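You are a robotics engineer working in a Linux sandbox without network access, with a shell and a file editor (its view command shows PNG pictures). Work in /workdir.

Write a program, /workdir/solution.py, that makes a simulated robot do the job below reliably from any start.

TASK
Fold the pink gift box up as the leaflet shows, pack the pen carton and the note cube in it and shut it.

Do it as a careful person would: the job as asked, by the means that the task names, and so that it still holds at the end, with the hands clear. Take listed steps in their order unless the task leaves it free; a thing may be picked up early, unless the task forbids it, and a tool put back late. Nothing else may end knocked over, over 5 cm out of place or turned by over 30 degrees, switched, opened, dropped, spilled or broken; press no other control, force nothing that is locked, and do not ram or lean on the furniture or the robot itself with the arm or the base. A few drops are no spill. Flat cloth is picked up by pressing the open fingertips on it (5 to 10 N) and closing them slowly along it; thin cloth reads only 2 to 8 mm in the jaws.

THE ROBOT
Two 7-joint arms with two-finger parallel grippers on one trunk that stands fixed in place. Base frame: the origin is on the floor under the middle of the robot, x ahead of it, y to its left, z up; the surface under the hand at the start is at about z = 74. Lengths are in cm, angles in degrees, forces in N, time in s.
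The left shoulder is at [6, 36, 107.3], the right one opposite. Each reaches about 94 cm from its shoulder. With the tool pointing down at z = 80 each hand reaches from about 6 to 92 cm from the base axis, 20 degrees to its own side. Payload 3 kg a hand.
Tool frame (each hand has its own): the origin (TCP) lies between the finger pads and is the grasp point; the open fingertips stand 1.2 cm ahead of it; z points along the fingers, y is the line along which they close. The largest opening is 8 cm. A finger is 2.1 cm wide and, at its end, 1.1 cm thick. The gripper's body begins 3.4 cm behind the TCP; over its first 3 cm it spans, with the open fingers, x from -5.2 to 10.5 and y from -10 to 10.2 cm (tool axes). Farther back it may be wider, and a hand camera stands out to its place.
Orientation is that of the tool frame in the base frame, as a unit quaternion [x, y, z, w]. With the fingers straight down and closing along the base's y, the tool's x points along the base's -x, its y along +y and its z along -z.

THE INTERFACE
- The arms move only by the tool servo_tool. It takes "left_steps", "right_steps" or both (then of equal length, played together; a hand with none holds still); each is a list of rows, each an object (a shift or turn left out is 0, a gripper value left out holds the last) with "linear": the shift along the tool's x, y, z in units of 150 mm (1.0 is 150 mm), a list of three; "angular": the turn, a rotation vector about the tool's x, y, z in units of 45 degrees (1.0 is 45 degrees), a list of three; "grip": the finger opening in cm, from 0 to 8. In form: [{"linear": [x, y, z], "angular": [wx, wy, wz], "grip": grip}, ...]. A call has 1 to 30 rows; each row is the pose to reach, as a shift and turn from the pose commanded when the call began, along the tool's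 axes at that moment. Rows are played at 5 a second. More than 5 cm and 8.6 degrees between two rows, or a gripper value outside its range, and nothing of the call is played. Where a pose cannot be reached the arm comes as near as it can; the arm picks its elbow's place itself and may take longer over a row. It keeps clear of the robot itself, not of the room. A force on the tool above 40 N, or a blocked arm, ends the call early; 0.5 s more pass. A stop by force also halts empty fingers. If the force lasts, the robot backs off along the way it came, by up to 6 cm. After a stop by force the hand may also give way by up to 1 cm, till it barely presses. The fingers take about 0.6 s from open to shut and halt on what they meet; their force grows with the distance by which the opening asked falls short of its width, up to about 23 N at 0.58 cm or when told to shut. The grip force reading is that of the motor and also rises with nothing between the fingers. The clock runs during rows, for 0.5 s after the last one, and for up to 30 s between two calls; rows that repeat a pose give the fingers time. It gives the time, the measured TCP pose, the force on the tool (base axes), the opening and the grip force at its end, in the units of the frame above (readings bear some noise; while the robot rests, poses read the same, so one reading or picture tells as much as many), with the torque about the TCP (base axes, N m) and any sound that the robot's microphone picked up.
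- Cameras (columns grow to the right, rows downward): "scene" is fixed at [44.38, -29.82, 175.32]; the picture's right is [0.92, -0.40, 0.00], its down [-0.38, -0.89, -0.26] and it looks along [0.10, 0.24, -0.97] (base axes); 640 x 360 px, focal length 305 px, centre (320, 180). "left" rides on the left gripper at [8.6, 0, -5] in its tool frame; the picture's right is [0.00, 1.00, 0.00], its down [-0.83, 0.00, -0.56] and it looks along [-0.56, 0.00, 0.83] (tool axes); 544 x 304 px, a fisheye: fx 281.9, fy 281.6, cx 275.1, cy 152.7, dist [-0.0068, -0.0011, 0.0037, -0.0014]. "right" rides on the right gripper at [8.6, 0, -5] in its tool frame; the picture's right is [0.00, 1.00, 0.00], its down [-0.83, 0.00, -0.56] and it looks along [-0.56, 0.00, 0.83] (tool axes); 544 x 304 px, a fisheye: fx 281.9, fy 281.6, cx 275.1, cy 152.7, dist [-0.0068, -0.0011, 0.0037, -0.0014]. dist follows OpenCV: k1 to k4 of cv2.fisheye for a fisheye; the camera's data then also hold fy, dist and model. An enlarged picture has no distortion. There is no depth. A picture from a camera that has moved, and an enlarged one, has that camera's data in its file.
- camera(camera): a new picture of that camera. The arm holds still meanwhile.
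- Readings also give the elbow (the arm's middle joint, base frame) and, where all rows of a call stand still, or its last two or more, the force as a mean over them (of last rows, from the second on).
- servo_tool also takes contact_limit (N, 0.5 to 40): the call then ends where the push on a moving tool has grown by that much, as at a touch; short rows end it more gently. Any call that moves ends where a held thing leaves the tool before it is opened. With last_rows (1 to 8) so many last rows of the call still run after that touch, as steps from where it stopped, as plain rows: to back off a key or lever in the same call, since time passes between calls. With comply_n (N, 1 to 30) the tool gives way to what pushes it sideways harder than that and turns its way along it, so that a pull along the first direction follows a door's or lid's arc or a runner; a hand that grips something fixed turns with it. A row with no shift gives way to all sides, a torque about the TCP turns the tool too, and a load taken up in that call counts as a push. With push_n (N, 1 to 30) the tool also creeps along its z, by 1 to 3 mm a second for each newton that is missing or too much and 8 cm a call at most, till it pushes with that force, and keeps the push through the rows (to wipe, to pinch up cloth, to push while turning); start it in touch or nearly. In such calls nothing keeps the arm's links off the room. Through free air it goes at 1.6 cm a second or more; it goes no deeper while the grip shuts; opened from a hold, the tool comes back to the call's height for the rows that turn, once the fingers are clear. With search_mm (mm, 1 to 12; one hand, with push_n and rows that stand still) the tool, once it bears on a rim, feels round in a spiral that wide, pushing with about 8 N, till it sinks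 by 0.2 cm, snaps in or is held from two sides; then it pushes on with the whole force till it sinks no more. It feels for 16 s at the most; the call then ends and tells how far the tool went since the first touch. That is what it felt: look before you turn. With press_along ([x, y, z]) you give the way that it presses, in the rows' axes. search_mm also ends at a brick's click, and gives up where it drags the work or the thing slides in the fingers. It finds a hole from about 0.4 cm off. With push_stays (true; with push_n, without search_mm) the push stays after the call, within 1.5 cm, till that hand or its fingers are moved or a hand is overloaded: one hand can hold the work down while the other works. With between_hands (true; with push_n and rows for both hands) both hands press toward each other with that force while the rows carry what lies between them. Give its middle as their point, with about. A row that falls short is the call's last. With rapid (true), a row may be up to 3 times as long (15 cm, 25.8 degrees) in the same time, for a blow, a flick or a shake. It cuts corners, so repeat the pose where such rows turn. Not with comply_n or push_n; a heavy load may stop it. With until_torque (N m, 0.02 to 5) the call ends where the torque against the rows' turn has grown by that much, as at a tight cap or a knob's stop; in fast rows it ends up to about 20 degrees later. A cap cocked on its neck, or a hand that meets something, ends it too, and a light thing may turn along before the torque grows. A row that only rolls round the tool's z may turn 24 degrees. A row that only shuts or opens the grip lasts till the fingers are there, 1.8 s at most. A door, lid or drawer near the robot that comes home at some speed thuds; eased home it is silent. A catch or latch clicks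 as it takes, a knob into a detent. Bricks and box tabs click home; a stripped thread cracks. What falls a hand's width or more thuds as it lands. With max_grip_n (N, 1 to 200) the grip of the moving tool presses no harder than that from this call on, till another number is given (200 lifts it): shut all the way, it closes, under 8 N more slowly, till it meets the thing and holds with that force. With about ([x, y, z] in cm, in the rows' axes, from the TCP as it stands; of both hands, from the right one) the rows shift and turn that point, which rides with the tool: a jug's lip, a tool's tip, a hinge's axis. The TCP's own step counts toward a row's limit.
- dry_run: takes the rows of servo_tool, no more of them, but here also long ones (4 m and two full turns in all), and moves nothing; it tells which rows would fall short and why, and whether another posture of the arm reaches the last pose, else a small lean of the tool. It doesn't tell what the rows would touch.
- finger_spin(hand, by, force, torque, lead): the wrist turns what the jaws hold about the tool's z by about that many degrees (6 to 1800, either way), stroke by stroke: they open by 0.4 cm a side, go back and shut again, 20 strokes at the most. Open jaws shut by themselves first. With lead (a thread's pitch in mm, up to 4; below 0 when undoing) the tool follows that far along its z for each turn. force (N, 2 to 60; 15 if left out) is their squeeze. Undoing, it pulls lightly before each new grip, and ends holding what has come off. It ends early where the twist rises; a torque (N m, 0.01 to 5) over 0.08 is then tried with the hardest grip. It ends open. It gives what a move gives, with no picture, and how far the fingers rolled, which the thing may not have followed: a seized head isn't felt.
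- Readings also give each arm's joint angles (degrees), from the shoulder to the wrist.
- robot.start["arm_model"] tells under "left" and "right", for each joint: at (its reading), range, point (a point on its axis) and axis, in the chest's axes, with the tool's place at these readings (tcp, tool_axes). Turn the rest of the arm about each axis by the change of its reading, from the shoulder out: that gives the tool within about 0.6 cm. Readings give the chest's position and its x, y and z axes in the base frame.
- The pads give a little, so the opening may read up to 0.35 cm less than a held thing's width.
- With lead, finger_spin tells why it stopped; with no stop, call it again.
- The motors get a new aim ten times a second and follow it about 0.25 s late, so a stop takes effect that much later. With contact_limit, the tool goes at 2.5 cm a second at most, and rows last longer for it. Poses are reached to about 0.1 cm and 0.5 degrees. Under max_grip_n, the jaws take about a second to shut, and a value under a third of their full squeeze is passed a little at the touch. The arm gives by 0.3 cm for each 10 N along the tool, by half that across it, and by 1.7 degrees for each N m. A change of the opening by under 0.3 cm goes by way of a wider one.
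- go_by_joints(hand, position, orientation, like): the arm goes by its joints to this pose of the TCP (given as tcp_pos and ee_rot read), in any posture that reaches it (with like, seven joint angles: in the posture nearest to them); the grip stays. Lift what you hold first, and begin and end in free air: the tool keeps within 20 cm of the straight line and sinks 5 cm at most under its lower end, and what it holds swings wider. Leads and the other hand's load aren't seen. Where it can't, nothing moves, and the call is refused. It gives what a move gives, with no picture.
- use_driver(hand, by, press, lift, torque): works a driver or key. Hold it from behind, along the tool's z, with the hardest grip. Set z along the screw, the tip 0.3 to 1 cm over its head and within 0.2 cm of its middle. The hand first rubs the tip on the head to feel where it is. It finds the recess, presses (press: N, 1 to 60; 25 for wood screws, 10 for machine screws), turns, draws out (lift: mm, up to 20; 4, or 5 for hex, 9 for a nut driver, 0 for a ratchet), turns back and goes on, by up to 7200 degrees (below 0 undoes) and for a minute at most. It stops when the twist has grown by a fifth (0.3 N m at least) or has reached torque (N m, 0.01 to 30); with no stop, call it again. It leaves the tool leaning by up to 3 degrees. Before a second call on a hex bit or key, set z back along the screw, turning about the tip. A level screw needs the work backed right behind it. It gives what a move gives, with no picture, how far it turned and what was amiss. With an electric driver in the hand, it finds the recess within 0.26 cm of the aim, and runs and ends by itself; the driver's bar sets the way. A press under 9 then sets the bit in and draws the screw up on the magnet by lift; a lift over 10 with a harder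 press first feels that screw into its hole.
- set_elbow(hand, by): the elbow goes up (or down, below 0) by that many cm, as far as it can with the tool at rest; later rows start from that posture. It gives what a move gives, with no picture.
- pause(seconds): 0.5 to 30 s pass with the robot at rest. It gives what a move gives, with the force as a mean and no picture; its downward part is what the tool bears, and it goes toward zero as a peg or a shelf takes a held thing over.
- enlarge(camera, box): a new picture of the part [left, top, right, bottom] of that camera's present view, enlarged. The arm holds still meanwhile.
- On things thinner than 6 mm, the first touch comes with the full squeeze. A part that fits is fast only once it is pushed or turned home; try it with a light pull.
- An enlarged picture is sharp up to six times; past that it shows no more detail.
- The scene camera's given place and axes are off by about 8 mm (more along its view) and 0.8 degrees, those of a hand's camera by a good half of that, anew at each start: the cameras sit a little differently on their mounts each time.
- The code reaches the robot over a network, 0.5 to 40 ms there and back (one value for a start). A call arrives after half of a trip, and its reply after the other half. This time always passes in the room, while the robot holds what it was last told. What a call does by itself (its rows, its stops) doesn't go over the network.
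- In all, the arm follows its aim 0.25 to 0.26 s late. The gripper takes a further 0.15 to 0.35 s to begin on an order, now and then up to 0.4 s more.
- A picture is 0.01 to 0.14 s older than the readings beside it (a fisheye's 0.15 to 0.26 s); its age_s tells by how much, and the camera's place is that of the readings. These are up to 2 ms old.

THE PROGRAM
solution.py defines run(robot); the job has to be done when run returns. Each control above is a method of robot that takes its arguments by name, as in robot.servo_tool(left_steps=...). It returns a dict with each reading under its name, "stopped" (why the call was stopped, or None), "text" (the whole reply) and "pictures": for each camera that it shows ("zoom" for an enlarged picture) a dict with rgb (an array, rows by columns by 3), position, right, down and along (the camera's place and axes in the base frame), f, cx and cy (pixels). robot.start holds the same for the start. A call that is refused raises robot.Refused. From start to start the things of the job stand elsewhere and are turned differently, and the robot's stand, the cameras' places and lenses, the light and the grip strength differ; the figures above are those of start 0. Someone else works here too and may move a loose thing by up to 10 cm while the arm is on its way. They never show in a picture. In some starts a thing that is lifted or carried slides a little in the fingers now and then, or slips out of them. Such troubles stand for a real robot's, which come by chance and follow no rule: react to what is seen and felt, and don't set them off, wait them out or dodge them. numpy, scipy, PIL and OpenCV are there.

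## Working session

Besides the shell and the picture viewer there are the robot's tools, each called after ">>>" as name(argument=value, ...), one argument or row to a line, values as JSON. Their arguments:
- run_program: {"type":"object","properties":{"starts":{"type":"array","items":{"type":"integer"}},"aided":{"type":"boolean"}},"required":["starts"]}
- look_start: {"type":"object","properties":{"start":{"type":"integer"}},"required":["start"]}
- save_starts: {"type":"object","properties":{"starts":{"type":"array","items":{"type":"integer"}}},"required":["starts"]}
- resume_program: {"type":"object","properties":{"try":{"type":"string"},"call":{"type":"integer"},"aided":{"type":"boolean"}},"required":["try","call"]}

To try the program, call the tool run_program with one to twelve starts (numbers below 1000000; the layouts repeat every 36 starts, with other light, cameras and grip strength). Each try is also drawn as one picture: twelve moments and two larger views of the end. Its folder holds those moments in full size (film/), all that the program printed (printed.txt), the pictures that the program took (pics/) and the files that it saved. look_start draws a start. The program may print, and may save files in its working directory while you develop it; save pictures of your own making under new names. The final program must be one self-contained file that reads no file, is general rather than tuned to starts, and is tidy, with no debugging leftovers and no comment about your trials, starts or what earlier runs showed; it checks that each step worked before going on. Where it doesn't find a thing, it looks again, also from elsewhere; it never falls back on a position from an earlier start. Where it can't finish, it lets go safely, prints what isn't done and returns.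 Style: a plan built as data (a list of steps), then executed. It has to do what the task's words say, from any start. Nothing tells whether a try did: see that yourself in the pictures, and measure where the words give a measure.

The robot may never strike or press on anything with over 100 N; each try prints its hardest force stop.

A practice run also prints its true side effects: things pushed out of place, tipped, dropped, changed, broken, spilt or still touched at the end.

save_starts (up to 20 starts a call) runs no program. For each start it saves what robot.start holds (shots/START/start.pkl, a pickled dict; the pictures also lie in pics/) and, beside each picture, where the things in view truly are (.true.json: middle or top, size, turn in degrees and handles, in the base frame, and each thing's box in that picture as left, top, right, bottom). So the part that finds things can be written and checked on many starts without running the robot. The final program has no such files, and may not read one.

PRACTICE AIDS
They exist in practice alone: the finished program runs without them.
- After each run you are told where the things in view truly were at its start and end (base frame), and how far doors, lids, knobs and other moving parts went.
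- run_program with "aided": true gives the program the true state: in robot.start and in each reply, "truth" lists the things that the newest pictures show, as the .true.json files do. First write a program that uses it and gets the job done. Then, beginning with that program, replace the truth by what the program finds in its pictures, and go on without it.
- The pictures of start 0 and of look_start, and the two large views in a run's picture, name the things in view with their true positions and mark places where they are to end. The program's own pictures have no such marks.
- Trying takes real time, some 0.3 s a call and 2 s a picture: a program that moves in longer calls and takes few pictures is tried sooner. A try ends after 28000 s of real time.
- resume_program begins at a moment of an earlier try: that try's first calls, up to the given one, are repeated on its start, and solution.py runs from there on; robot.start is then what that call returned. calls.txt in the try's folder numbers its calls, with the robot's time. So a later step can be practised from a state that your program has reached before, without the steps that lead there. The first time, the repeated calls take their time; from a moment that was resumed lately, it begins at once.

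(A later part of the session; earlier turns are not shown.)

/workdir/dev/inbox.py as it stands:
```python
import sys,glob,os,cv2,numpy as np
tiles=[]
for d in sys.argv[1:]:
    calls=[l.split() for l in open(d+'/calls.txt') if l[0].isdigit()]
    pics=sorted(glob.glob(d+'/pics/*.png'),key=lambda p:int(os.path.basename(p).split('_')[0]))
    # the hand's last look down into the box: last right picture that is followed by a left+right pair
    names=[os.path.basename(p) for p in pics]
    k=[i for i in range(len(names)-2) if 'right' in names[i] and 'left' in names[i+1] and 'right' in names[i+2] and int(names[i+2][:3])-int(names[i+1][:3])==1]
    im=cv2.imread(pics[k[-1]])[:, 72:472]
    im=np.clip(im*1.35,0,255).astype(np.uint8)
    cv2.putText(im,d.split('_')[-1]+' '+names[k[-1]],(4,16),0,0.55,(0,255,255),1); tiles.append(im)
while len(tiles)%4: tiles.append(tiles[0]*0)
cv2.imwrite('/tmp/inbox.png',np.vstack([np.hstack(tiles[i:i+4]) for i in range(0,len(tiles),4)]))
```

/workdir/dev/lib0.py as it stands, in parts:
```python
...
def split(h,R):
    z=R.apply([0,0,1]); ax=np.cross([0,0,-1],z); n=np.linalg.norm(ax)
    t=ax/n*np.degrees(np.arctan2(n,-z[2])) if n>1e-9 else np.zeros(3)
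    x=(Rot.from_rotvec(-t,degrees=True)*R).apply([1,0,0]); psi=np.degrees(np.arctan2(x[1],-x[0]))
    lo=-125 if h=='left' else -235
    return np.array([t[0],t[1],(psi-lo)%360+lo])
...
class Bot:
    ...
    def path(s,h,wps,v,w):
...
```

```bash
cd /workdir; cmp solution.py dev/final_v5.py && echo same; ls runs | tail -20; python3 dev/inbox.py runs/110*; ls -la /tmp/inbox.png
```

```text
same
108_start145
108_start146
109_start112
109_start138
109_start142
109_start146
109_start97
109_start99
110_start148
110_start149
110_start150
110_start151
110_start152
110_start153
110_start154
110_start155
110_start156
110_start157
110_start158
110_start159
-rw-r--r-- 1 agent agent 1994409 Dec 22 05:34 /tmp/inbox.png
```

```bash
cd /workdir; cat solution.py | wc; d=$(ls -d runs/110* | head -1); ls $d; head -30 $d/calls.txt; cat $d/printed.txt; ls $d/pics | head -40
```

```text
   1786   10766   85438
calls.txt
film
film.png
pics
printed.txt
solution.py
1 3.6 s servo_tool
2 3.6 s camera
3 3.9 s camera
4 4.4 s camera
5 10.2 s servo_tool
6 10.2 s camera
7 10.3 s camera
8 13.4 s servo_tool
9 13.5 s camera
10 13.5 s camera
11 28.4 s servo_tool
12 28.4 s camera
13 34.4 s servo_tool
14 36.2 s servo_tool
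15 37.1 s servo_tool
16 40.0 s servo_tool
17 42.8 s servo_tool
18 44.5 s servo_tool
19 46.3 s servo_tool
20 46.3 s camera
21 49.4 s servo_tool
22 49.5 s camera
23 55.0 s servo_tool
24 57.1 s servo_tool
25 58.0 s servo_tool
26 59.6 s servo_tool
27 61.9 s servo_tool
28 63.5 s servo_tool
29 65.2 s servo_tool
30 65.3 s camera
The box is folded, packed and shut.
000_left.json
000_left.png
000_right.json
000_right.png
000_scene.json
000_scene.png
002_left.json
002_left.png
003_right.json
003_right.png
004_scene.json
004_scene.png
007_left.json
007_left.png
008_right.json
008_right.png
010_left.json
010_left.png
011_right.json
011_right.png
014_left.json
014_left.png
025_left.json
025_left.png
027_right.json
027_right.png
037_right.json
037_right.png
040_left.json
040_left.png
041_right.json
041_right.png
064_left.json
064_left.png
065_right.json
065_right.png
067_left.json
067_left.png
068_right.json
068_right.png
```

View /tmp/inbox.png

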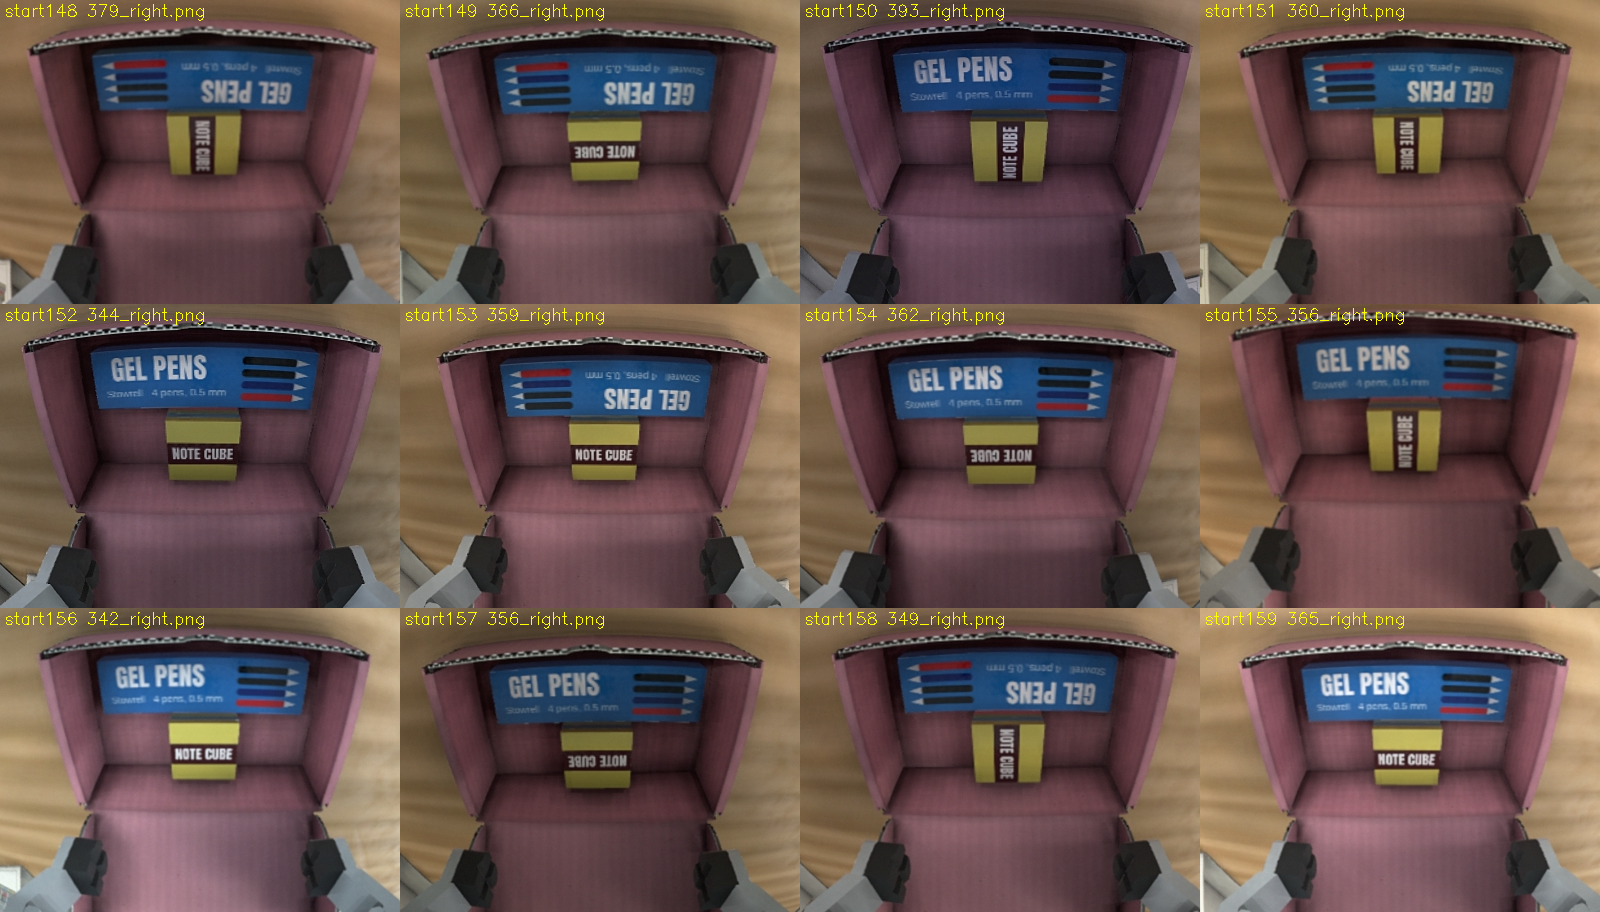

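```bash
cd /workdir; cat dev/inbox.py; for d in runs/110*; do python3 - $d <<'E'
import sys,os,re,glob
d=sys.argv[1]
calls=[l.split() for l in open(d+'/calls.txt')]
pics=sorted(glob.glob(d+'/pics/*.png'))
pics=[os.path.basename(p) for p in pics if not os.path.basename(p).startswith('000')]
it=iter(pics)
s='';n=0
for c in calls:
    k=c[3]
    if k in('camera','enlarge'):
        p=next(it,None)
        if n: s+=str(n) if n<10 else f'({n})'
        n=0
        s+= '?' if p is None else p.split('_')[1][0].upper()
    elif k=='servo_tool': n+=1
    else:
        if n: s+=str(n) if n<10 else f'({n})'
        n=0
        s+='<'+k[:2]+'>'
print(d,len(calls),calls[-1][1]);print('  ',s+str(n))
E
done
```

```text
import sys,glob,os,cv2,numpy as np
tiles=[]
for d in sys.argv[1:]:
    calls=[l.split() for l in open(d+'/calls.txt') if l[0].isdigit()]
    pics=sorted(glob.glob(d+'/pics/*.png'),key=lambda p:int(os.path.basename(p).split('_')[0]))
    # the hand's last look down into the box: last right picture that is followed by a left+right pair
    names=[os.path.basename(p) for p in pics]
    k=[i for i in range(len(names)-2) if 'right' in names[i] and 'left' in names[i+1] and 'right' in names[i+2] and int(names[i+2][:3])-int(names[i+1][:3])==1]
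    im=cv2.imread(pics[k[-1]])[:, 72:472]
    im=np.clip(im*1.35,0,255).astype(np.uint8)
    cv2.putText(im,d.split('_')[-1]+' '+names[k[-1]],(4,16),0,0.55,(0,255,255),1); tiles.append(im)
while len(tiles)%4: tiles.append(tiles[0]*0)
cv2.imwrite('/tmp/inbox.png',np.vstack([np.hstack(tiles[i:i+4]) for i in range(0,len(tiles),4)]))
runs/110_start148 363 770.4
   1LRS1LR1LR1L7L1R7R1LR(17)LR1LR9LR1LR7LR5R6LR<go>2L(16)L1L9<pa>4<pa>3<go>LR1<go>1L6L7<pa>8L(20)<go>L2<go>LR1<go>1R6R7<pa>5<pa>4<pa>9R(13)R(12)<go>LR1<go>1L6L8<go>7L5<go><go>LR1L4R2L2L4L2LR1<go>R4L6R2<go><go>LR5R1L1L9<pa>L2
runs/110_start149 348 751.8
   1LRS1LR1LR1L7L1R7R1LR(18)LR1LR9LR4R6LR<go>2L(14)L1L9<pa>4<pa>3<go><go>LR1<go>1L6L7<pa>8L(20)L2<go>LR1<go>1R6R7<pa>5<pa>4<pa>9R(13)R(12)<go>LR1<go>1L6L8<go>7L5<go><go>LR1L4R2L2L4L2LR1<go>R4L6R2<go>LR5R1L1L9<pa>L2
runs/110_start150 373 785.9
   1LRS1LR1LR1L7L1R7R1LR(14)LR1LR7LR4R6LR<go>2L(14)L1L9<pa>4<pa>3<go>LR1<go>1L6L7<pa>8L(24)L2<go>LR1<go>1R6R7<pa>5<pa>4<pa>9R(13)R(12)<go>LR1<go>1L6L8<go>7L5<go><go>LR1L4R2L2L4L2LR1<go>R8R2<go>LRLRS1<go>R6<go>R4L6R2<go>LR5R1L1L9<pa>L2
runs/110_start151 344 735.5
   1LRS1LR1LR1L7L1R7R1LR9LR1LR8LR5L6LR<go><go>2L(14)L1L9<pa>4<pa>3<go><go>LR1<go>1L6L7<pa>8L(24)L2<go>LR1<go>1R6R7<pa>5<pa>4<pa>9R(13)R(12)<go>LR1<go>1L6L8<go>7L5<go><go>LR1L4R2L2L4L2LR1<go>R4L6R2<go>LR5R1L1L9<pa>L2
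runs/110_start152 329 718.0
   1LRS1LR1LR1L7L1<go>R1R7R1<go><go>LR8LR4R6LR<go>2L(15)L1L9<pa>4<pa>3<go>LR1<go>1L6L7<pa>8L(20)L2<go>LR1<go>1R6R7<pa>5<pa>4<pa>9R(13)R(12)<go>LR1<go>1L6L8<go>7L5<go><go>LR1L4R2L2L4L2LR1<go>R4L6R2<go>LR5R1L1L9<pa>L2
runs/110_start153 342 735.8
   1LRS1LR1LR1L7L1<go>R7R1<go>LR8LR1LR8LR4R6LR<go>2L(15)L1L(10)<pa>4<pa>3<go>LR1<go>1L6L7<pa>8L(20)<go>L2<go>LR1<go>1R6R7<pa>5<pa>4<pa>9R(13)R(12)<go>LR1<go>1L6L8<go>7L5<go><go>LR1L4R2L2L4L2<go>LR1<go>R4L6R2<go>LR5R1L1L9<pa>L2
runs/110_start154 345 735.8
   1LRS1LR1LR1L7L1R7R1LR(12)LR1LR8LR5R6LR<go><go>2L(15)L1L(10)<pa>4<pa>3<go>LR1<go>1L6L7<pa>8L(20)<go>L2<go>LR1<go>1R6R7<pa>5<pa>4<pa>9R(13)R(12)<go>LR1<go>1L6L8<go>7L5<go><go>LR1L4R2L2L4L2LR1<go>R4L6R2<go>LR5R1L1L9<pa>L2
runs/110_start155 339 728.6
   1LRS1LR1LR1L7L1R7R1LR8LR1LR9LR4R6LR<go>2L(16)L1L9<pa>4<pa>3<go>LR1<go>1L6L7<pa>8L(20)L2<go>LR1<go>1R6R7<pa>5<pa>4<pa>9R(13)R(12)<go>LR1<go>1L6L8<go>7L5<go><go>LR1L4R2L2L4L2LR1<go>R4L6R2<go>LR5R1L1L9<pa>L2
runs/110_start156 325 702.3
   1LRS1LR1LR1L7L1R7R1LR9LR4L6LR<go>2L(15)L1L9<pa>4<pa>3<go>LR1<go>1L6L7<pa>8L(20)L2<go>LR1<go>1R6R7<pa>5<pa>4<pa>9R(13)R(12)<go>LR1<go>1L6L8<go>7L5<go><go>LR1L4R2L2L4L2<go>LR2R4L6R2LR5R1L1L9<pa>L2
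runs/110_start157 340 723.5
   1LRS1LR1LR1L7L1R7R1LR9LR1LR9LR4R6LR<go>2L(15)L1L9<pa>4<pa>3<go>LR1<go>1L6L7<pa>8L(20)<go>L2<go>LR1<go>1R6R7<pa>5<pa>4<pa>9R(13)R(12)<go>LR1<go>1L6L8<go>7L5<go><go>LR1L4R2L2L4L2LR1<go>R4L6R2<go>LR5R1L1L9<pa>L2
runs/110_start158 332 732.5
   1LRS1LR1LR1L7L1R7R1LR8LR4R6LR<go><go>2L(15)L1L9<pa>4<pa>3<go>LR1<go>1L6L7<pa>8L(20)L2<go>LR1<go>1R6R7<pa>5<pa>4<pa>9R(13)R(12)<go>LR1<go>1L6L8<go>7L5<go><go>LR1L4L1L4R2L2L4L2LR1<go>R4L6R2<go>LR5R1L1L9<pa>L2
runs/110_start159 348 732.1
   1LRS1LR1LR1L7L1R7R1LR(10)LR1LR8LR4R6LR<go>2L(15)L1L9<pa>4<pa>3<go>LR1<go>1L6L7<pa>8L(24)<go>L2<go>LR1<go>1R6R7<pa>5<pa>4<pa>9R(17)R(12)<go>LR1<go>1L6L8<go>7L5<go><go>LR1L4R2L2L4L2LR1<go>R4L6R2<go>LR5R1L1L9<pa>L2
```

```bash
cd /workdir; ls runs/110_start150/pics/*.png | tail -32 | xargs -n1 basename | tr '\n' ' '; echo; ls runs/110_start158/pics/*.png | tail -28 | xargs -n1 basename| tr '\n' ' '; echo; sed -n 305,355p runs/110_start150/calls.txt | tr '\n' ';'; grep -n "^def \|^class \|^    def " solution.py
```

```text
269_right.png 284_left.png 285_right.png 290_left.png 297_left.png 315_left.png 324_left.png 325_right.png 327_left.png 332_right.png 335_left.png 338_left.png 344_left.png 347_left.png 348_right.png 351_right.png 360_right.png 365_left.png 366_right.png 367_left.png 368_right.png 369_scene.png 372_right.png 380_right.png 385_left.png 393_right.png 397_left.png 398_right.png 404_right.png 406_left.png 409_left.png 420_left.png 
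199_right.png 231_right.png 246_right.png 262_left.png 263_right.png 267_left.png 274_left.png 293_left.png 301_left.png 302_right.png 305_left.png 310_left.png 312_left.png 317_right.png 321_left.png 324_left.png 329_left.png 332_left.png 333_right.png 336_right.png 341_left.png 349_right.png 353_left.png 354_right.png 360_right.png 363_left.png 365_left.png 376_left.png 
305 651.8 s camera;306 657.2 s servo_tool;307 658.7 s servo_tool;308 659.6 s servo_tool;309 661.4 s servo_tool;310 663.1 s servo_tool;311 664.5 s servo_tool;312 665.6 s servo_tool;313 667.7 s servo_tool;314 667.7 s camera;315 670.2 s servo_tool;316 671.4 s servo_tool;317 675.3 s go_by_joints;318 675.3 s camera;319 675.3 s camera;320 676.0 s camera;321 676.1 s camera;322 676.1 s camera;323 678.9 s servo_tool;324 682.5 s go_by_joints;325 682.5 s camera;326 687.8 s servo_tool;327 689.5 s servo_tool;328 691.4 s servo_tool;329 693.1 s servo_tool;330 694.5 s servo_tool;331 695.8 s servo_tool;332 696.6 s go_by_joints;333 696.6 s camera;334 702.0 s servo_tool;335 703.5 s servo_tool;336 704.4 s servo_tool;337 706.1 s servo_tool;338 706.1 s camera;339 709.3 s servo_tool;340 710.2 s servo_tool;341 713.3 s servo_tool;342 714.8 s servo_tool;343 716.1 s servo_tool;344 717.6 s servo_tool;345 717.6 s camera;346 720.9 s servo_tool;347 722.8 s servo_tool;348 726.5 s go_by_joints;349 726.5 s camera;350 726.5 s camera;351 734.5 s servo_tool;352 737.1 s servo_tool;353 737.9 s servo_tool;354 743.8 s servo_tool;355 746.1 s servo_tool;26:class Failed(Exception):
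30:class Blocked(Failed):
34:class OutOfReach(Failed):
38:def require(condition, complaint):
43:def cos_sin(angle):
47:def about(axis, angle):
51:def wrapped(angle, period=360.0):
55:def sweep(start, end, step):
60:class Place(namedtuple("Place", "x y yaw")):
63:    def point(self, local):
68:    def local(self, point):
72:    def distance(self, other):
75:    def same_as(self, other):
85:def dense(corners, step=0.7):
92:def mirrored(half):
96:def blank_panels():
125:def box_faces(place, folds, eye):
138:def block_faces(size, foot=0.0):
158:class View:
161:    def __init__(self, picture, mount):
182:    def pixels(self, points, mount=None):
195:    def cover(self, faces):
203:def sample(image, pixels, outside=0.0):
214:def from_above(view, colour, height):
220:def footprint(faces, corner=(MAP_X[0], MAP_Y[0]), shape=MAP.shape[:2]):
228:def search(evidence, faces_at, yaws, radius):
243:def search_blank(views):
249:def search_item(item, views, table):
261:def match_outline(view, faces, colour, reach):
285:def fit_outline(views, faces_of, guess, doubt, colour, mount_of=None):
293:    def misses(trial):
311:def fit_item(item, place, views, lift=0.0):
319:def fit_box(place, folds, loose, views):
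321:    def folds_of(values):
330:def search_box(place, folds, views):
344:def calibrate(place, views, mounts):
346:    def mount_of(values, view):
356:def open_air(views, height):
361:def table_top(views, things):
386:def hand_axes(fingers, camera):
393:def upright(u, v):
397:def from_side(side, pitch):
402:def from_front(pitch):
407:def along_wall(side, angle, lean=0.0):
416:def tilt_and_roll(side, turn):
425:def orientation(side, values):
429:def reaching(side, point):
436:def corner_drop(turn, opening=0.0):
441:class Arms:
444:    def __init__(self, robot):
448:    def pose(self, side):
452:    def height(self, side):
455:    def gap(self, side):
458:    def holds(self, side):
461:    def force(self, side):
464:    def shifted(self, side, shift, grip=None):
467:    def rows(self, side, path, speed):
480:    def steps(self, side, rows):
491:    def together(self, paths, speed=4.5, dodges=3, **options):
526:    def go_on_gently(self, paths, options):
533:    def move(self, side, *path, speed=4.5, **options):
536:    def settle(self, paths, speed=4.5):
542:    def stage(self, side, *path, speed=4.5):
545:    def grip(self, side, opening):
551:    def wait(self, seconds):
554:    def joint(self, side, number):
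557:    def swing(self, side, way, posture):
566:    def adopt(self, side, posture):
571:    def ease(self, side):
576:    def keep_wrist_bent(self, side):
590:class Job:
593:    def __init__(self, robot):
601:    def at(self, u, v, z, turn=None, grip=None, frame=None):
606:    def look(self, camera):
610:    def look_with_both(self):
613:    def overview(self, x, y, height, spread, outward):
619:    def locate_blank(self, views):
629:def first_gap(line, coordinates):
634:def map_table(job, views, close_views):
656:def survey(job):
681:def find_item(job, item, views):
692:def grasp_turn(job, item, place, roll, lean):
696:    def cost(heading):
709:def needed_lean(job, item, place, roll):
718:def holding(job, item):
723:def hover_over(job, item, roll, lean):
745:def pick_up(job, item, roll, lean=0.0, off_middle=0.0):
761:def taken_cells(job, margin):
770:def free_spot(job, item):
795:def set_aside(job, item):
825:def turned(place, pivot, angle):
830:def plan_turn(job, box):
861:def askew(box):
865:def pull_goal(job, box):
871:def blank_route(job):
879:def fingertip(side, point, height):
885:def set_fingertips_down(job, points):
899:def skim(job, paths):
914:def line(start, end, step=0.8):
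918:def turn_blank(job):
928:def pull_blank(job):
941:def push_blank_back(job):
950:def slide_to_edge(job):
972:def stand_by(job, *sides):
979:def measure(job, sides, doubts=(), otherwise=()):
986:    def best_fit(*places):
999:def confirm(job, side, expected, doubts, least, complaint, otherwise=()):
1012:def press(job, side, u, v, turn, opening):
1028:class Anchor:
1031:    def __init__(self, job, side, u, lean, out=2.4):
1035:    def way(self, angle, tilt=0.0, lift=0.0, out=None, grip=None):
1042:    def take(self, angle):
1059:    def holds(self):
1062:    def bend(self, start, end, lift=-0.3):
1066:    def bear_down(self, angle, depth):
1070:    def carry(self, angle, place):
1075:    def set_down(self, path):
1083:    def let_go(self, angle, opening=4):
1095:def under_front_wall(job, angle, pitch):
1108:def swing_front_wall_up(job, side, pitch):
1119:def lift_front_wall(job):
1138:def break_front_crease(job):
1150:def carry_blank_in(job):
1163:def break_back_crease(job):
1170:    def swing(start, end):
1183:def on_front_edge(job, angle, above=0.0):
1189:def set_front_wall(job):
1206:def behind_flap(job, angle, gap=0.0):
1215:def push_back_wall_over(job):
1229:def set_back_wall(job):
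1245:def hold_box(job, side, u, lean, out):
1259:def release_box(job):
1267:def measure_afresh(job):
1275:def at_ear(job, side, end, angle, wall, opening):
1285:def fold_ears(job, side):
1289:    def outside(way, out, up=0.0):
1309:def press_ears_home(job, side):
1325:def under_side_wall(job, side, angle):
1334:def raise_side(job, side, wall):
1353:def over_side(job, side, pad, z, opening=4.6):
1358:def fold_inner_wall(job, side, wall):
1371:def steady_lid(job, side):
1381:def push_inner_wall_down(job, side):
1389:def ease_off_lid(job, side):
1394:def pinch_side(job, side, squeeze, height):
1404:def lock_side(job, side):
1416:def leave_lid(job, side):
1427:def pinch_wing(job, side):
1431:    def behind(u, v, z):
1445:def fold_wing(job, side):
1454:def on_lid(ajar, along):
1460:def lid_ajar(job):
1465:def on_flap(job, ajar, tilt, out=1.1, grip=None):
1471:def fold_flap(job):
1496:def pen_in_fingers(job, lean):
1501:    def faces_of(values, eye=None):
1504:    def overlap(values):
1516:def let_pen_down(job, u, v, lean):
1529:def let_cube_down(job, u, v):
1541:def lower_into_box(job, item, lean):
1553:def put_back(job, item, source):
1564:def packed(job, item, view):
1573:def pack(job, item):
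1602:def behind_lid(job, ajar, gap=0.0):
1612:def at_front(job, v, z):
1617:def bring_lid_down(job):
1630:def trim_lid(job):
1641:def bend_flap_under(job, lower):
1646:    def depth_seen():
1658:def tuck_flap_in(job, lower):
1673:def press_lid_home(job):
1685:def back_off_lid(job):
1692:def measure_lid(job):
1701:def shut_lid(job):
1762:def let_go_safely(job):
1775:def run(robot):
```

```bash
cd /workdir; sed -n 680,760p solution.py; sed -n 1494,1786p solution.py
```

```text
def find_item(job, item, views):
    """Search these pictures for the item; failing that, look again from other places."""
    for x, y in ((None, None), (45, -item.hand * 12), (62, -item.hand * 12), (50, item.hand * 8)):
        if x is not None:
            views = job.overview(x, y, 36, 24, outward=False) + [job.look("scene")]
        score, place = search_item(item, views, job.table)
        if score > 0.5:
            return place
    raise Failed(f"the {item.name} is not in sight")


def grasp_turn(job, item, place, roll, lean):
    """Of the ways to straddle the item, the one clear of furniture and shoulder that is nearest to the given roll."""
    furniture = ndimage.binary_dilation(job.furniture, iterations=4)

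    def cost(heading):
        own = tilt_and_roll(item.hand, upright(*cos_sin(heading)))[2]
        hand = Place(place.x, place.y, heading)
        body = footprint([hand.point(outline) for outline in HAND_OUTLINES])
        wrist = hand.point(((HAND_LENGTH + HOVER) * cos_sin(lean)[1], 0, 0))[:2]
        cramped = max(0.0, 31 - np.linalg.norm(wrist - SHOULDER[item.hand]))
        strain = 4 * max(0, -65 - own) + 1000 * (not -100 < own < 200)
        return abs(own - roll) + strain + 3 * (furniture & (body > 0)).sum() + 80 * cramped

    heading = min(place.yaw + np.arange(0, 360, item.period), key=cost)
    return upright(*cos_sin(heading)) * about("y", -lean)


def needed_lean(job, item, place, roll):
    """How far the hand must lean about its closing line to reach the item."""
    turn = grasp_turn(job, item, place, roll, 0)
    out = np.array([place.x, place.y]) - SHOULDER[item.hand]
    share = -turn.apply([1, 0, 0])[:2] @ out / np.linalg.norm(out)
    lacking = max(0.0, np.linalg.norm(out) - EASY_REACH) / HAND_LENGTH
    return np.sign(share) * np.degrees(np.arcsin(min(0.55, lacking / max(abs(share), 0.3))))


def holding(job, item):
    """Do the jaws stand as wide as the item?"""
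    return abs(job.arms.gap(item.hand) - item.size[1] + 0.1) < 0.45


def hover_over(job, item, roll, lean):
    """Bring the open hand over the item, following it if it has been moved."""
    arms, side = job.arms, item.hand
    for _ in range(5):
        place = job.items[item]
        tilt = max(lean, needed_lean(job, item, place, roll), key=abs)
        turn = grasp_turn(job, item, place, roll, tilt)
        above = Way(place.point((0, 0, 1)) - HOVER * turn.apply([0, 0, 1]), turn, 8)
        arms.stage(side, Way(np.append(above.tip[:2], max(above.tip[2], arms.aim[side].tip[2])), turn, 8), above)
        arms.keep_wrist_bent(side)
        view = job.look(side)
        score, seen = search_item(item, [view], job.table)
        seen, share = fit_item(item, seen, [view])
        if score < 0.5 or share < 0.4:
            job.items[item] = find_item(job, item, [view, job.look("scene")])
            continue
        job.items[item] = seen
        if seen.distance(place) < 2.5 and abs(wrapped(seen.yaw - place.yaw, item.period)) < 15:
            return about("z", wrapped(seen.yaw - place.yaw, item.period)) * turn, tilt
    raise Failed(f"the {item.name} cannot be made out")


def pick_up(job, item, roll, lean=0.0, off_middle=0.0):
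    """Grasp the item, this far from its middle on the camera's side, and lift it a little. Gives the hand's lean."""
    arms, side = job.arms, item.hand
    for _ in range(4):
        turn, tilt = hover_over(job, item, roll, lean)
        spot = job.items[item].point((0, 0, 0)) + off_middle * turn.apply([1, 0, 0]) * (1, 1, 0)
        grasp = Way(spot + (0, 0, item.size[2] - GRASP_DEPTH))
        if arms.move(side, Way(spot + (0, 0, 4.5), turn), grasp, speed=1.5, contact_limit=8):
            arms.grip(side, 0)
            if holding(job, item) and arms.move(side, Way(spot + (0, 0, 4.5)), speed=2) and holding(job, item):
                return tilt
        arms.grip(side, 8)
        arms.move(side, arms.shifted(side, (0, 0, 10)))
    raise Failed(f"the {item.name} cannot be picked up")




def pen_in_fingers(job, lean):
    """The middle of the carried pen carton, from the hand's own picture; None if it has slid far or hangs askew."""
    view, (tip, turn, _) = job.look(PEN.hand), job.arms.pose(PEN.hand)
    faces = [face * (1, 1, -1) + (0, 0, PEN.size[2] - GRASP_DEPTH) for face in block_faces(PEN.size)]

    def faces_of(values, eye=None):
        return [tip + (turn * about("y", lean + values[3])).apply(face + values[:3]) for face in faces]

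    def overlap(values):
        covered = view.cover(faces_of(values)) > 0
        return (covered & view.colours["blue"]).sum() - (covered & (view.colours["wood"] | view.colours["pink"])).sum()

    guesses = [np.array([slid - OFF_MIDDLE, 0, 0, tilt])
               for slid, tilt in product(sweep(-5, 2, 0.25), (0, -6, 6, 12))]
    values, share = fit_outline([view], faces_of, max(guesses, key=overlap), (0.5, 0.2, 0.3, 5), PEN.colour)
    end_in_view = view.colours["blue"][:4, 200:350].mean() < 0.15
    well_held = end_in_view and share > 0.3 and abs(values[0] + OFF_MIDDLE) < 2 and abs(values[3]) < 15
    return np.vstack(faces_of(values)).mean(0) if well_held else None


def let_pen_down(job, u, v, lean):
    """The carton has to lie in the very middle, to leave room for the lid's wings at both its ends."""
    arms, side, release = job.arms, PEN.hand, BERTHS[PEN].release
    for height in (CARRYING, release):
        arms.move(side, job.at(u, v, height), STILL, speed=0.8, contact_limit=6)
        middle = pen_in_fingers(job, lean) if holding(job, PEN) else None
        if middle is None:
            return False
        u -= job.box.local(middle)[0]
        arms.move(side, job.at(u, v, arms.aim[side].tip[2] - TABLE), STILL, speed=0.5, contact_limit=6)
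    return arms.height(side) < release + 0.9


def let_cube_down(job, u, v):
    """A cube that comes to stand on the pen carton's edge is tried again a little further back."""
    arms, side, release = job.arms, CUBE.hand, BERTHS[CUBE].release
    for further in (0, 0.3, 0.6):
        if arms.height(side) > release + 0.6 and holding(job, CUBE):
            arms.move(side, job.at(u, v + further, min(arms.height(side) + 0.4, CARRYING)), STILL, speed=0.8)
            arms.move(side, job.at(u, v + further, release), STILL, speed=0.8, contact_limit=6)
        if arms.height(side) > release + 2.3:
            return False
    return holding(job, CUBE)


def lower_into_box(job, item, lean):
    """Carry the held item in from the front and let it down over its berth. Tells whether it got there."""
    arms, side, berth = job.arms, item.hand, BERTHS[item]
    u, v, _ = (0, berth.v, 0) + OFF_MIDDLE * berth.turn.apply([1, 0, 0])
    turn = berth.turn * about("y", -lean)
    if not arms.move(side, job.at(side * 25, -8, 4.5, turn), job.at(side * 21, -8, CARRYING), speed=3.5):
        return False
    measure(job, [-side])
    arms.stage(side, job.at(0, -8, CARRYING), job.at(u, v, CARRYING), speed=3.5)
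    return let_pen_down(job, u, v, lean) if item is PEN else let_cube_down(job, u, v)


def put_back(job, item, source):
    """Carry a badly held item back to where it was picked up, and lay it down to be grasped anew."""
    arms, side = job.arms, item.hand
    u, v, _ = job.box.local(arms.aim[side].tip)
    way_out = job.at(u, v, CARRYING + 1), job.at(u, -8, CARRYING + 1), job.at(side * 25, -8, CARRYING + 1)
    if arms.move(side, *way_out, source, speed=3):
        arms.move(side, Way(np.append(source.tip[:2], TABLE + item.size[2] - GRASP_DEPTH)), speed=0.3, contact_limit=6)
    arms.grip(side, 8)
    arms.move(side, arms.shifted(side, (0, 0, 10)))


def packed(job, item, view):
    """Does this picture from above show the item lying on its berth?"""
    place, share = fit_item(item, Place(*job.box.point((0, BERTHS[item].v, 0))[:2], job.box.yaw), [view], CARD)
    u, v, _ = job.box.local((place.x, place.y, 0))
    top = view.cover([place.point(block_faces(item.size)[1])]) > 0
    inside = abs(u) < 9 - item.size[0] / 2 and abs(v) < 6.6 - item.size[1] / 2
    return inside and view.colours[item.colour][top].mean() > 0.2 and (item is CUBE or share > 0.55)


def pack(job, item):
    """Put the item on its berth in the box, and fetch it again if it slides in the fingers or is lost on the way."""
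    arms, side, berth = job.arms, item.hand, BERTHS[item]
    for _ in range(8):
        lean = pick_up(job, item, berth.roll, berth.lean, OFF_MIDDLE)
        source = arms.aim[side]
        arrived = lower_into_box(job, item, lean)
        if not arrived and holding(job, item):
            put_back(job, item, source)
            continue
        arms.grip(side, berth.opening)
        arms.move(side, arms.shifted(side, (0, 0, 5)), speed=1.5)
        u, v, _ = job.box.local(arms.aim[side].tip)
        if not arrived:
            arms.move(side, job.at(u, min(v, -2), 24))
        arms.stage(side, job.at(0, -2.5 * (item is PEN), 14, berth.turn, 8))
        view = job.look(side)
        arms.move(side, job.at(0, -9, 16), job.at(side * 27, -9, 22))
        measure_afresh(job)
        if packed(job, item, view):
            return
        job.items[item] = find_item(job, item, job.look_with_both() + [job.look("scene")])
        u, v, _ = job.box.local((*job.items[item][:2], 0))
        require(abs(u) > 12 or abs(v) > 8, f"the {item.name} has come to lie badly in the box")
    raise Failed(f"the {item.name} keeps slipping from the fingers")


# ---------------------------------------------------------------- shutting the lid

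def behind_lid(job, ajar, gap=0.0):
    """Shut fingertips that push the lid from behind: on its far edge at first, then nearer its crease."""
    (c, s), (lean_c, lean_s) = cos_sin(ajar), cos_sin(15)
    face = on_lid(ajar, np.interp(ajar, (47, 55, 72, 80), (6, 7, 11, LID))) + (CARD / 2 + gap) * np.array([s, c])
    tip = face + 1.05 * np.array([lean_c, -lean_s])
    tip -= np.interp(ajar, (67, 80), (0, 0.9)) * np.array([lean_s, lean_c])
    way = job.at(0, *tip, upright(0, 1) * about("y", -15), 0)
    return way._replace(turn=reaching(LEFT, job.box.point((0, tip[0] + 3.5, 0))) * way.turn)


def at_front(job, v, z):
    """Fingertips that point at the box from the front, one on either side of the front wall's notch."""
    return job.at(0, v, z, from_front(35), 4)


def bring_lid_down(job):
    """With the right hand as a stop on the front wall, push the lid till it is two thirds shut."""
    arms, ajar = job.arms, max(lid_ajar(job) + 3, 55)
    start = behind_lid(job, ajar, gap=1.5)
    arms.together({LEFT: [job.at(-24, 8, 27, upright(-1, 1), 0), job.at(-12, 17, 27, upright(0, 1)),
                          start._replace(tip=np.append(start.tip[:2], TABLE + 25))],
                   RIGHT: [job.at(22, -14, 18, upright(1, 0), 4), job.at(10, -16, 14, upright(0.3, 1)),
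                           at_front(job, -14, 7)]})
    arms.settle({LEFT: [start], RIGHT: [at_front(job, -8, 6.2)]}, speed=3)
    arms.move(RIGHT, at_front(job, -6.2, 5.7))
    arms.move(LEFT, *(behind_lid(job, angle) for angle in sweep(ajar, 35, 4)), STILL)


def trim_lid(job):
    """Look at the lid, and let it up a little if it is held too low for its flap to be bent with ease."""
    arms = job.arms
    arms.move(RIGHT, at_front(job, -7.5, 6.1), at_front(job, -12, 6.5), at_front(job, -12, 13), STILL, speed=2)
    job.folds.update(back=90, lid=54, flap=50)
    measure(job, [RIGHT], {"lid": 3, "flap": 5})
    excess = np.clip(job.folds["lid"] - 54, 0, 6)
    job.folds["lid"] -= excess
    arms.move(LEFT, arms.shifted(LEFT, (0, 0, 0.125 * excess)), STILL)


def bend_flap_under(job, lower):
    """Bend the flap under from the front, this much lower than usual. Tells whether the box stayed about where it was.

    The fingertips keep sliding up the flap, which presses the lid against the other hand and so holds the box.
    """
    def depth_seen():
        place, _, _ = fit_box(job.box, job.folds, {"lid": 3}, [job.look(LEFT)])
        return job.box.local((place.x, place.y, 0))[1]

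    before = depth_seen()
    bending = ((-8.6, 12.6), (-7.6, 11.2), (-6.6, 10.05), (-5.85, 9.3), (-5.3, 8.95 - lower), (-4.42, 8.95 - lower))
    job.arms.move(RIGHT, *(at_front(job, *spot) for spot in bending), STILL, speed=0.4, contact_limit=18)
    slid = np.clip(depth_seen() - before, 0, 3)
    job.box = Place(*job.box.point((0, slid, 0))[:2], job.box.yaw)
    return slid < 0.45


def tuck_flap_in(job, lower):
    """Lower the bent flap behind the front wall with both hands, and let it go once its edge is well inside.

    The hand on the lid keeps to the spot that it has, for the box would follow any shift of it.
    """
    arms, stages = job.arms, (10, 17, 22.5, 28.5, 35)
    offset = arms.aim[LEFT].tip - behind_lid(job, 35).tip
    for ajar in sweep(35, 19, 1.2), sweep(19, 10, 1.2):
        depths = np.interp(ajar, stages, (-6.3, -5.35, -5.02, -4.75, -4.42))
        heights = np.interp(ajar, stages, (6.85, 6.85, 7.3 - lower / 3, 8.05 - lower / 1.5, 8.95 - lower))
        arms.together({LEFT: [Way(behind_lid(job, angle).tip + offset) for angle in ajar],
                       RIGHT: [at_front(job, *spot) for spot in zip(depths, heights)]}, contact_limit=16)
    arms.move(RIGHT, at_front(job, -9, 7), speed=1)


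def press_lid_home(job):
    """Press the lid down till it bears on the box, and push the front wall upright."""
    arms = job.arms
    shut = WALL + CARD / 2 + corner_drop(arms.aim[LEFT].turn)
    arms.move(RIGHT, at_front(job, -9, 4), speed=1, contact_limit=8)
    for _ in range(3):
        arms.move(LEFT, job.at(0, -0.3, shut - 0.5), speed=0.25, contact_limit=16)
        if arms.force(LEFT)[2] > (4 if arms.height(LEFT) < shut + 0.3 else 12):
            break
    arms.move(RIGHT, at_front(job, -6.6, 4), STILL, STILL, speed=0.4, contact_limit=5)


def back_off_lid(job):
    arms = job.arms
    arms.together({LEFT: [arms.shifted(LEFT, (0, 0, 1)), job.at(0, 7, 22)],
                   RIGHT: [at_front(job, -9, 4.5), at_front(job, -15, 11)]}, speed=2)
    arms.move(RIGHT, job.at(12, -16, 16, upright(0.5, 1)), job.at(24, -12, 20, upright(1, 0)))


def measure_lid(job):
    """Give the lid time to spring back, and see from behind how far it then stands open."""
    job.arms.stage(LEFT, job.at(0, 7, 22, upright(0, 1), 8))
    job.arms.wait(3)
    job.folds.update(back=90, lid=88, flap=90)
    measure(job, [LEFT], {"lid": 8}, [{"lid": 72, "flap": 98}, {"lid": 50, "flap": 55}, {"lid": 25, "flap": 55}])
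    job.arms.move(LEFT, job.at(-16, 4, 27, upright(-1, 1)))


def shut_lid(job):
    """Tuck the flap in and press the lid home; if it springs open, try again with the fingertips lower."""
    for lower in (0, 0.3, 0.3, 0.5):
        tucked = lid_ajar(job) < 24
        bring_lid_down(job)
        if not tucked:
            trim_lid(job)
            if bend_flap_under(job, lower):
                tuck_flap_in(job, lower)
                tucked = True
        if tucked:
            press_lid_home(job)
        back_off_lid(job)
        measure_lid(job)
        stand_by(job, LEFT, RIGHT)
        if lid_ajar(job) < 4.5:
            return
    raise Failed("the lid does not stay shut")


# ---------------------------------------------------------------- the plan

PLAN = [
    ("look over the table", survey),
    ("set the pen carton aside", set_aside, PEN),
    ("set the note cube aside", set_aside, CUBE),
    ("slide the flat box to the table's edge", slide_to_edge),
    ("lift the front wall", break_front_crease),
    ("carry the box onto the table", carry_blank_in),
    ("bend the back crease", break_back_crease),
    ("stand the front wall up", set_front_wall),
    ("stand the back wall up", set_back_wall),
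    ("hold the box with the right hand", hold_box, RIGHT, 7, 12, 2.4),
    ("fold the left ears in", fold_ears, LEFT),
    ("raise the left side", raise_side, LEFT, 73),
    ("fold the left inner wall over", fold_inner_wall, LEFT, 73),
    ("hold the back wall upright", steady_lid, RIGHT),
    ("push the left inner wall down", push_inner_wall_down, LEFT),
    ("ease off the back wall", ease_off_lid, RIGHT),
    ("lock the left side", lock_side, LEFT),
    ("let go of the back wall", leave_lid, RIGHT),
    ("look at the box", measure_afresh),
    ("hold the box with the left hand", hold_box, LEFT, 7, 12, 2.4),
    ("fold the right ears in", fold_ears, RIGHT),
    ("press the right ears home", press_ears_home, RIGHT),
    ("raise the right side", raise_side, RIGHT, 85),
    ("fold the right inner wall over", fold_inner_wall, RIGHT, 85),
    ("push the right inner wall down", push_inner_wall_down, RIGHT),
    ("lock the right side", lock_side, RIGHT),
    ("fold the right wing", fold_wing, RIGHT),
    ("let go of the box", release_box),
    ("hold the box with the right hand", hold_box, RIGHT, 1.6, 7, 3.2),
    ("fold the left wing", fold_wing, LEFT),
    ("fold the tuck flap", fold_flap),
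    ("let go of the box", release_box),
    ("pack the pen carton", pack, PEN),
    ("pack the note cube", pack, CUBE),
    ("shut the lid", shut_lid),
]


def let_go_safely(job):
    """Set down what is carried, open the jaws and draw both hands back."""
    arms = job.arms
    for side in SIDES:
        with suppress(Failed, job.robot.Refused):
            if arms.holds(side) and arms.gap(side) > 3:
                arms.move(side, arms.shifted(side, (0, 0, TABLE - arms.aim[side].tip[2])), speed=1, contact_limit=5)
            arms.grip(side, arms.gap(side) + 2)
        with suppress(Failed, job.robot.Refused):
            back = arms.aim[side].turn.apply([0, 0, -7])
            arms.move(side, arms.shifted(side, back), arms.shifted(side, back + (0, 0, 12)), speed=2)


def run(robot):
    job = Job(robot)
    for number, (title, step, *details) in enumerate(PLAN):
        try:
            step(job, *details)
            require(job.anchor is None or job.anchor.holds(), "the front wall has slipped from the fingers")
        except (Failed, robot.Refused, ValueError, IndexError) as trouble:
            let_go_safely(job)
            print(f"Could not {title}: {trouble}.")
            print("Not done:", "; ".join(entry[0] for entry in PLAN[number:]))
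            return
    print("The box is folded, packed and shut.")
```

```bash
cd /workdir; python3 - <<'E'
import cv2,numpy as np
def tile(d,n):
    im=cv2.imread(f'runs/{d}/pics/{n}.png'); im=cv2.resize(im,(500,280)); im=np.clip(im*1.25,0,255).astype(np.uint8)
    cv2.putText(im,d[4:]+' '+n,(4,16),0,0.55,(0,255,255),1); return im
a=[tile('110_start150',n) for n in ['351_right','360_right','366_right','369_scene','372_right','380_right']]
b=[tile('110_start158',n) for n in ['305_left','310_left','312_left']]
t=a+b
cv2.imwrite('/tmp/odd.png',np.vstack([np.hstack(t[i:i+3]) for i in range(0,9,3)]))
E
```

```text
(no output)
```

View /tmp/odd.png

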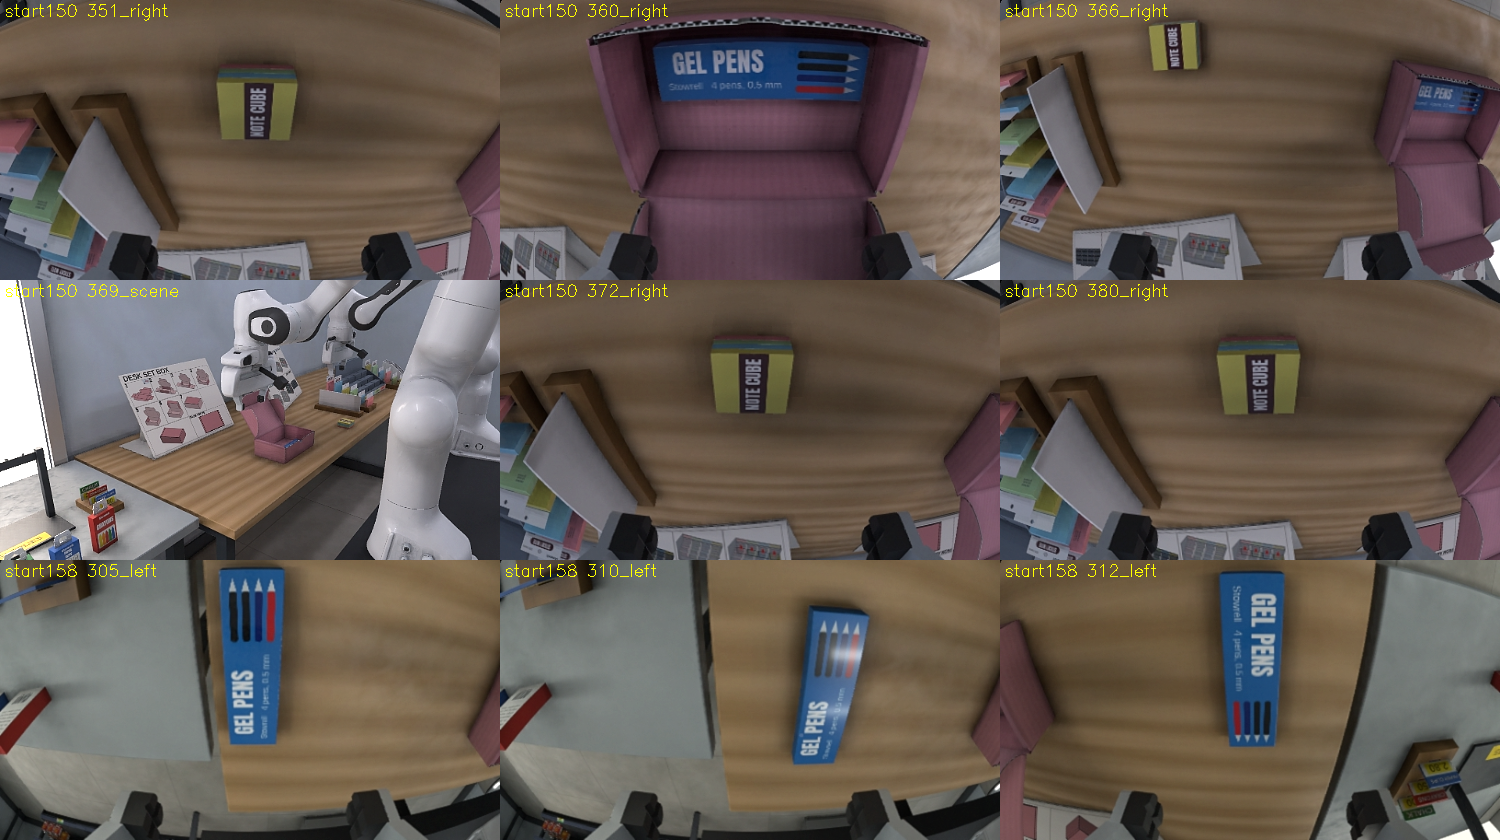

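```bash
cd /workdir; python3 - <<'E'
import cv2,numpy as np,glob,os
t=[]
for d in sorted(glob.glob('runs/110*')):
    p=sorted(glob.glob(d+'/pics/*_left.png'))[-1]
    im=cv2.imread(p)[:,72:472]; im=np.clip(im*1.25,0,255).astype(np.uint8)
    cv2.putText(im,d.split('_')[-1]+' '+os.path.basename(p),(4,16),0,0.55,(0,255,255),1); t.append(im)
cv2.imwrite('/tmp/ends.png',np.vstack([np.hstack(t[i:i+4]) for i in range(0,12,4)]))
E
for d in runs/110*; do cmp -s $d/solution.py solution.py && echo -n "same " || echo -n "DIFF "; cat $d/printed.txt; done; grep -nE "open\(|truth|pickle|imwrite|debug|trial run|sleep" solution.py; python3 -m py_compile solution.py && echo compiles
```

```text
same The box is folded, packed and shut.
same The box is folded, packed and shut.
same The box is folded, packed and shut.
same The box is folded, packed and shut.
same The box is folded, packed and shut.
same The box is folded, packed and shut.
same The box is folded, packed and shut.
same The box is folded, packed and shut.
same The box is folded, packed and shut.
same The box is folded, packed and shut.
same The box is folded, packed and shut.
same The box is folded, packed and shut.
compiles
```

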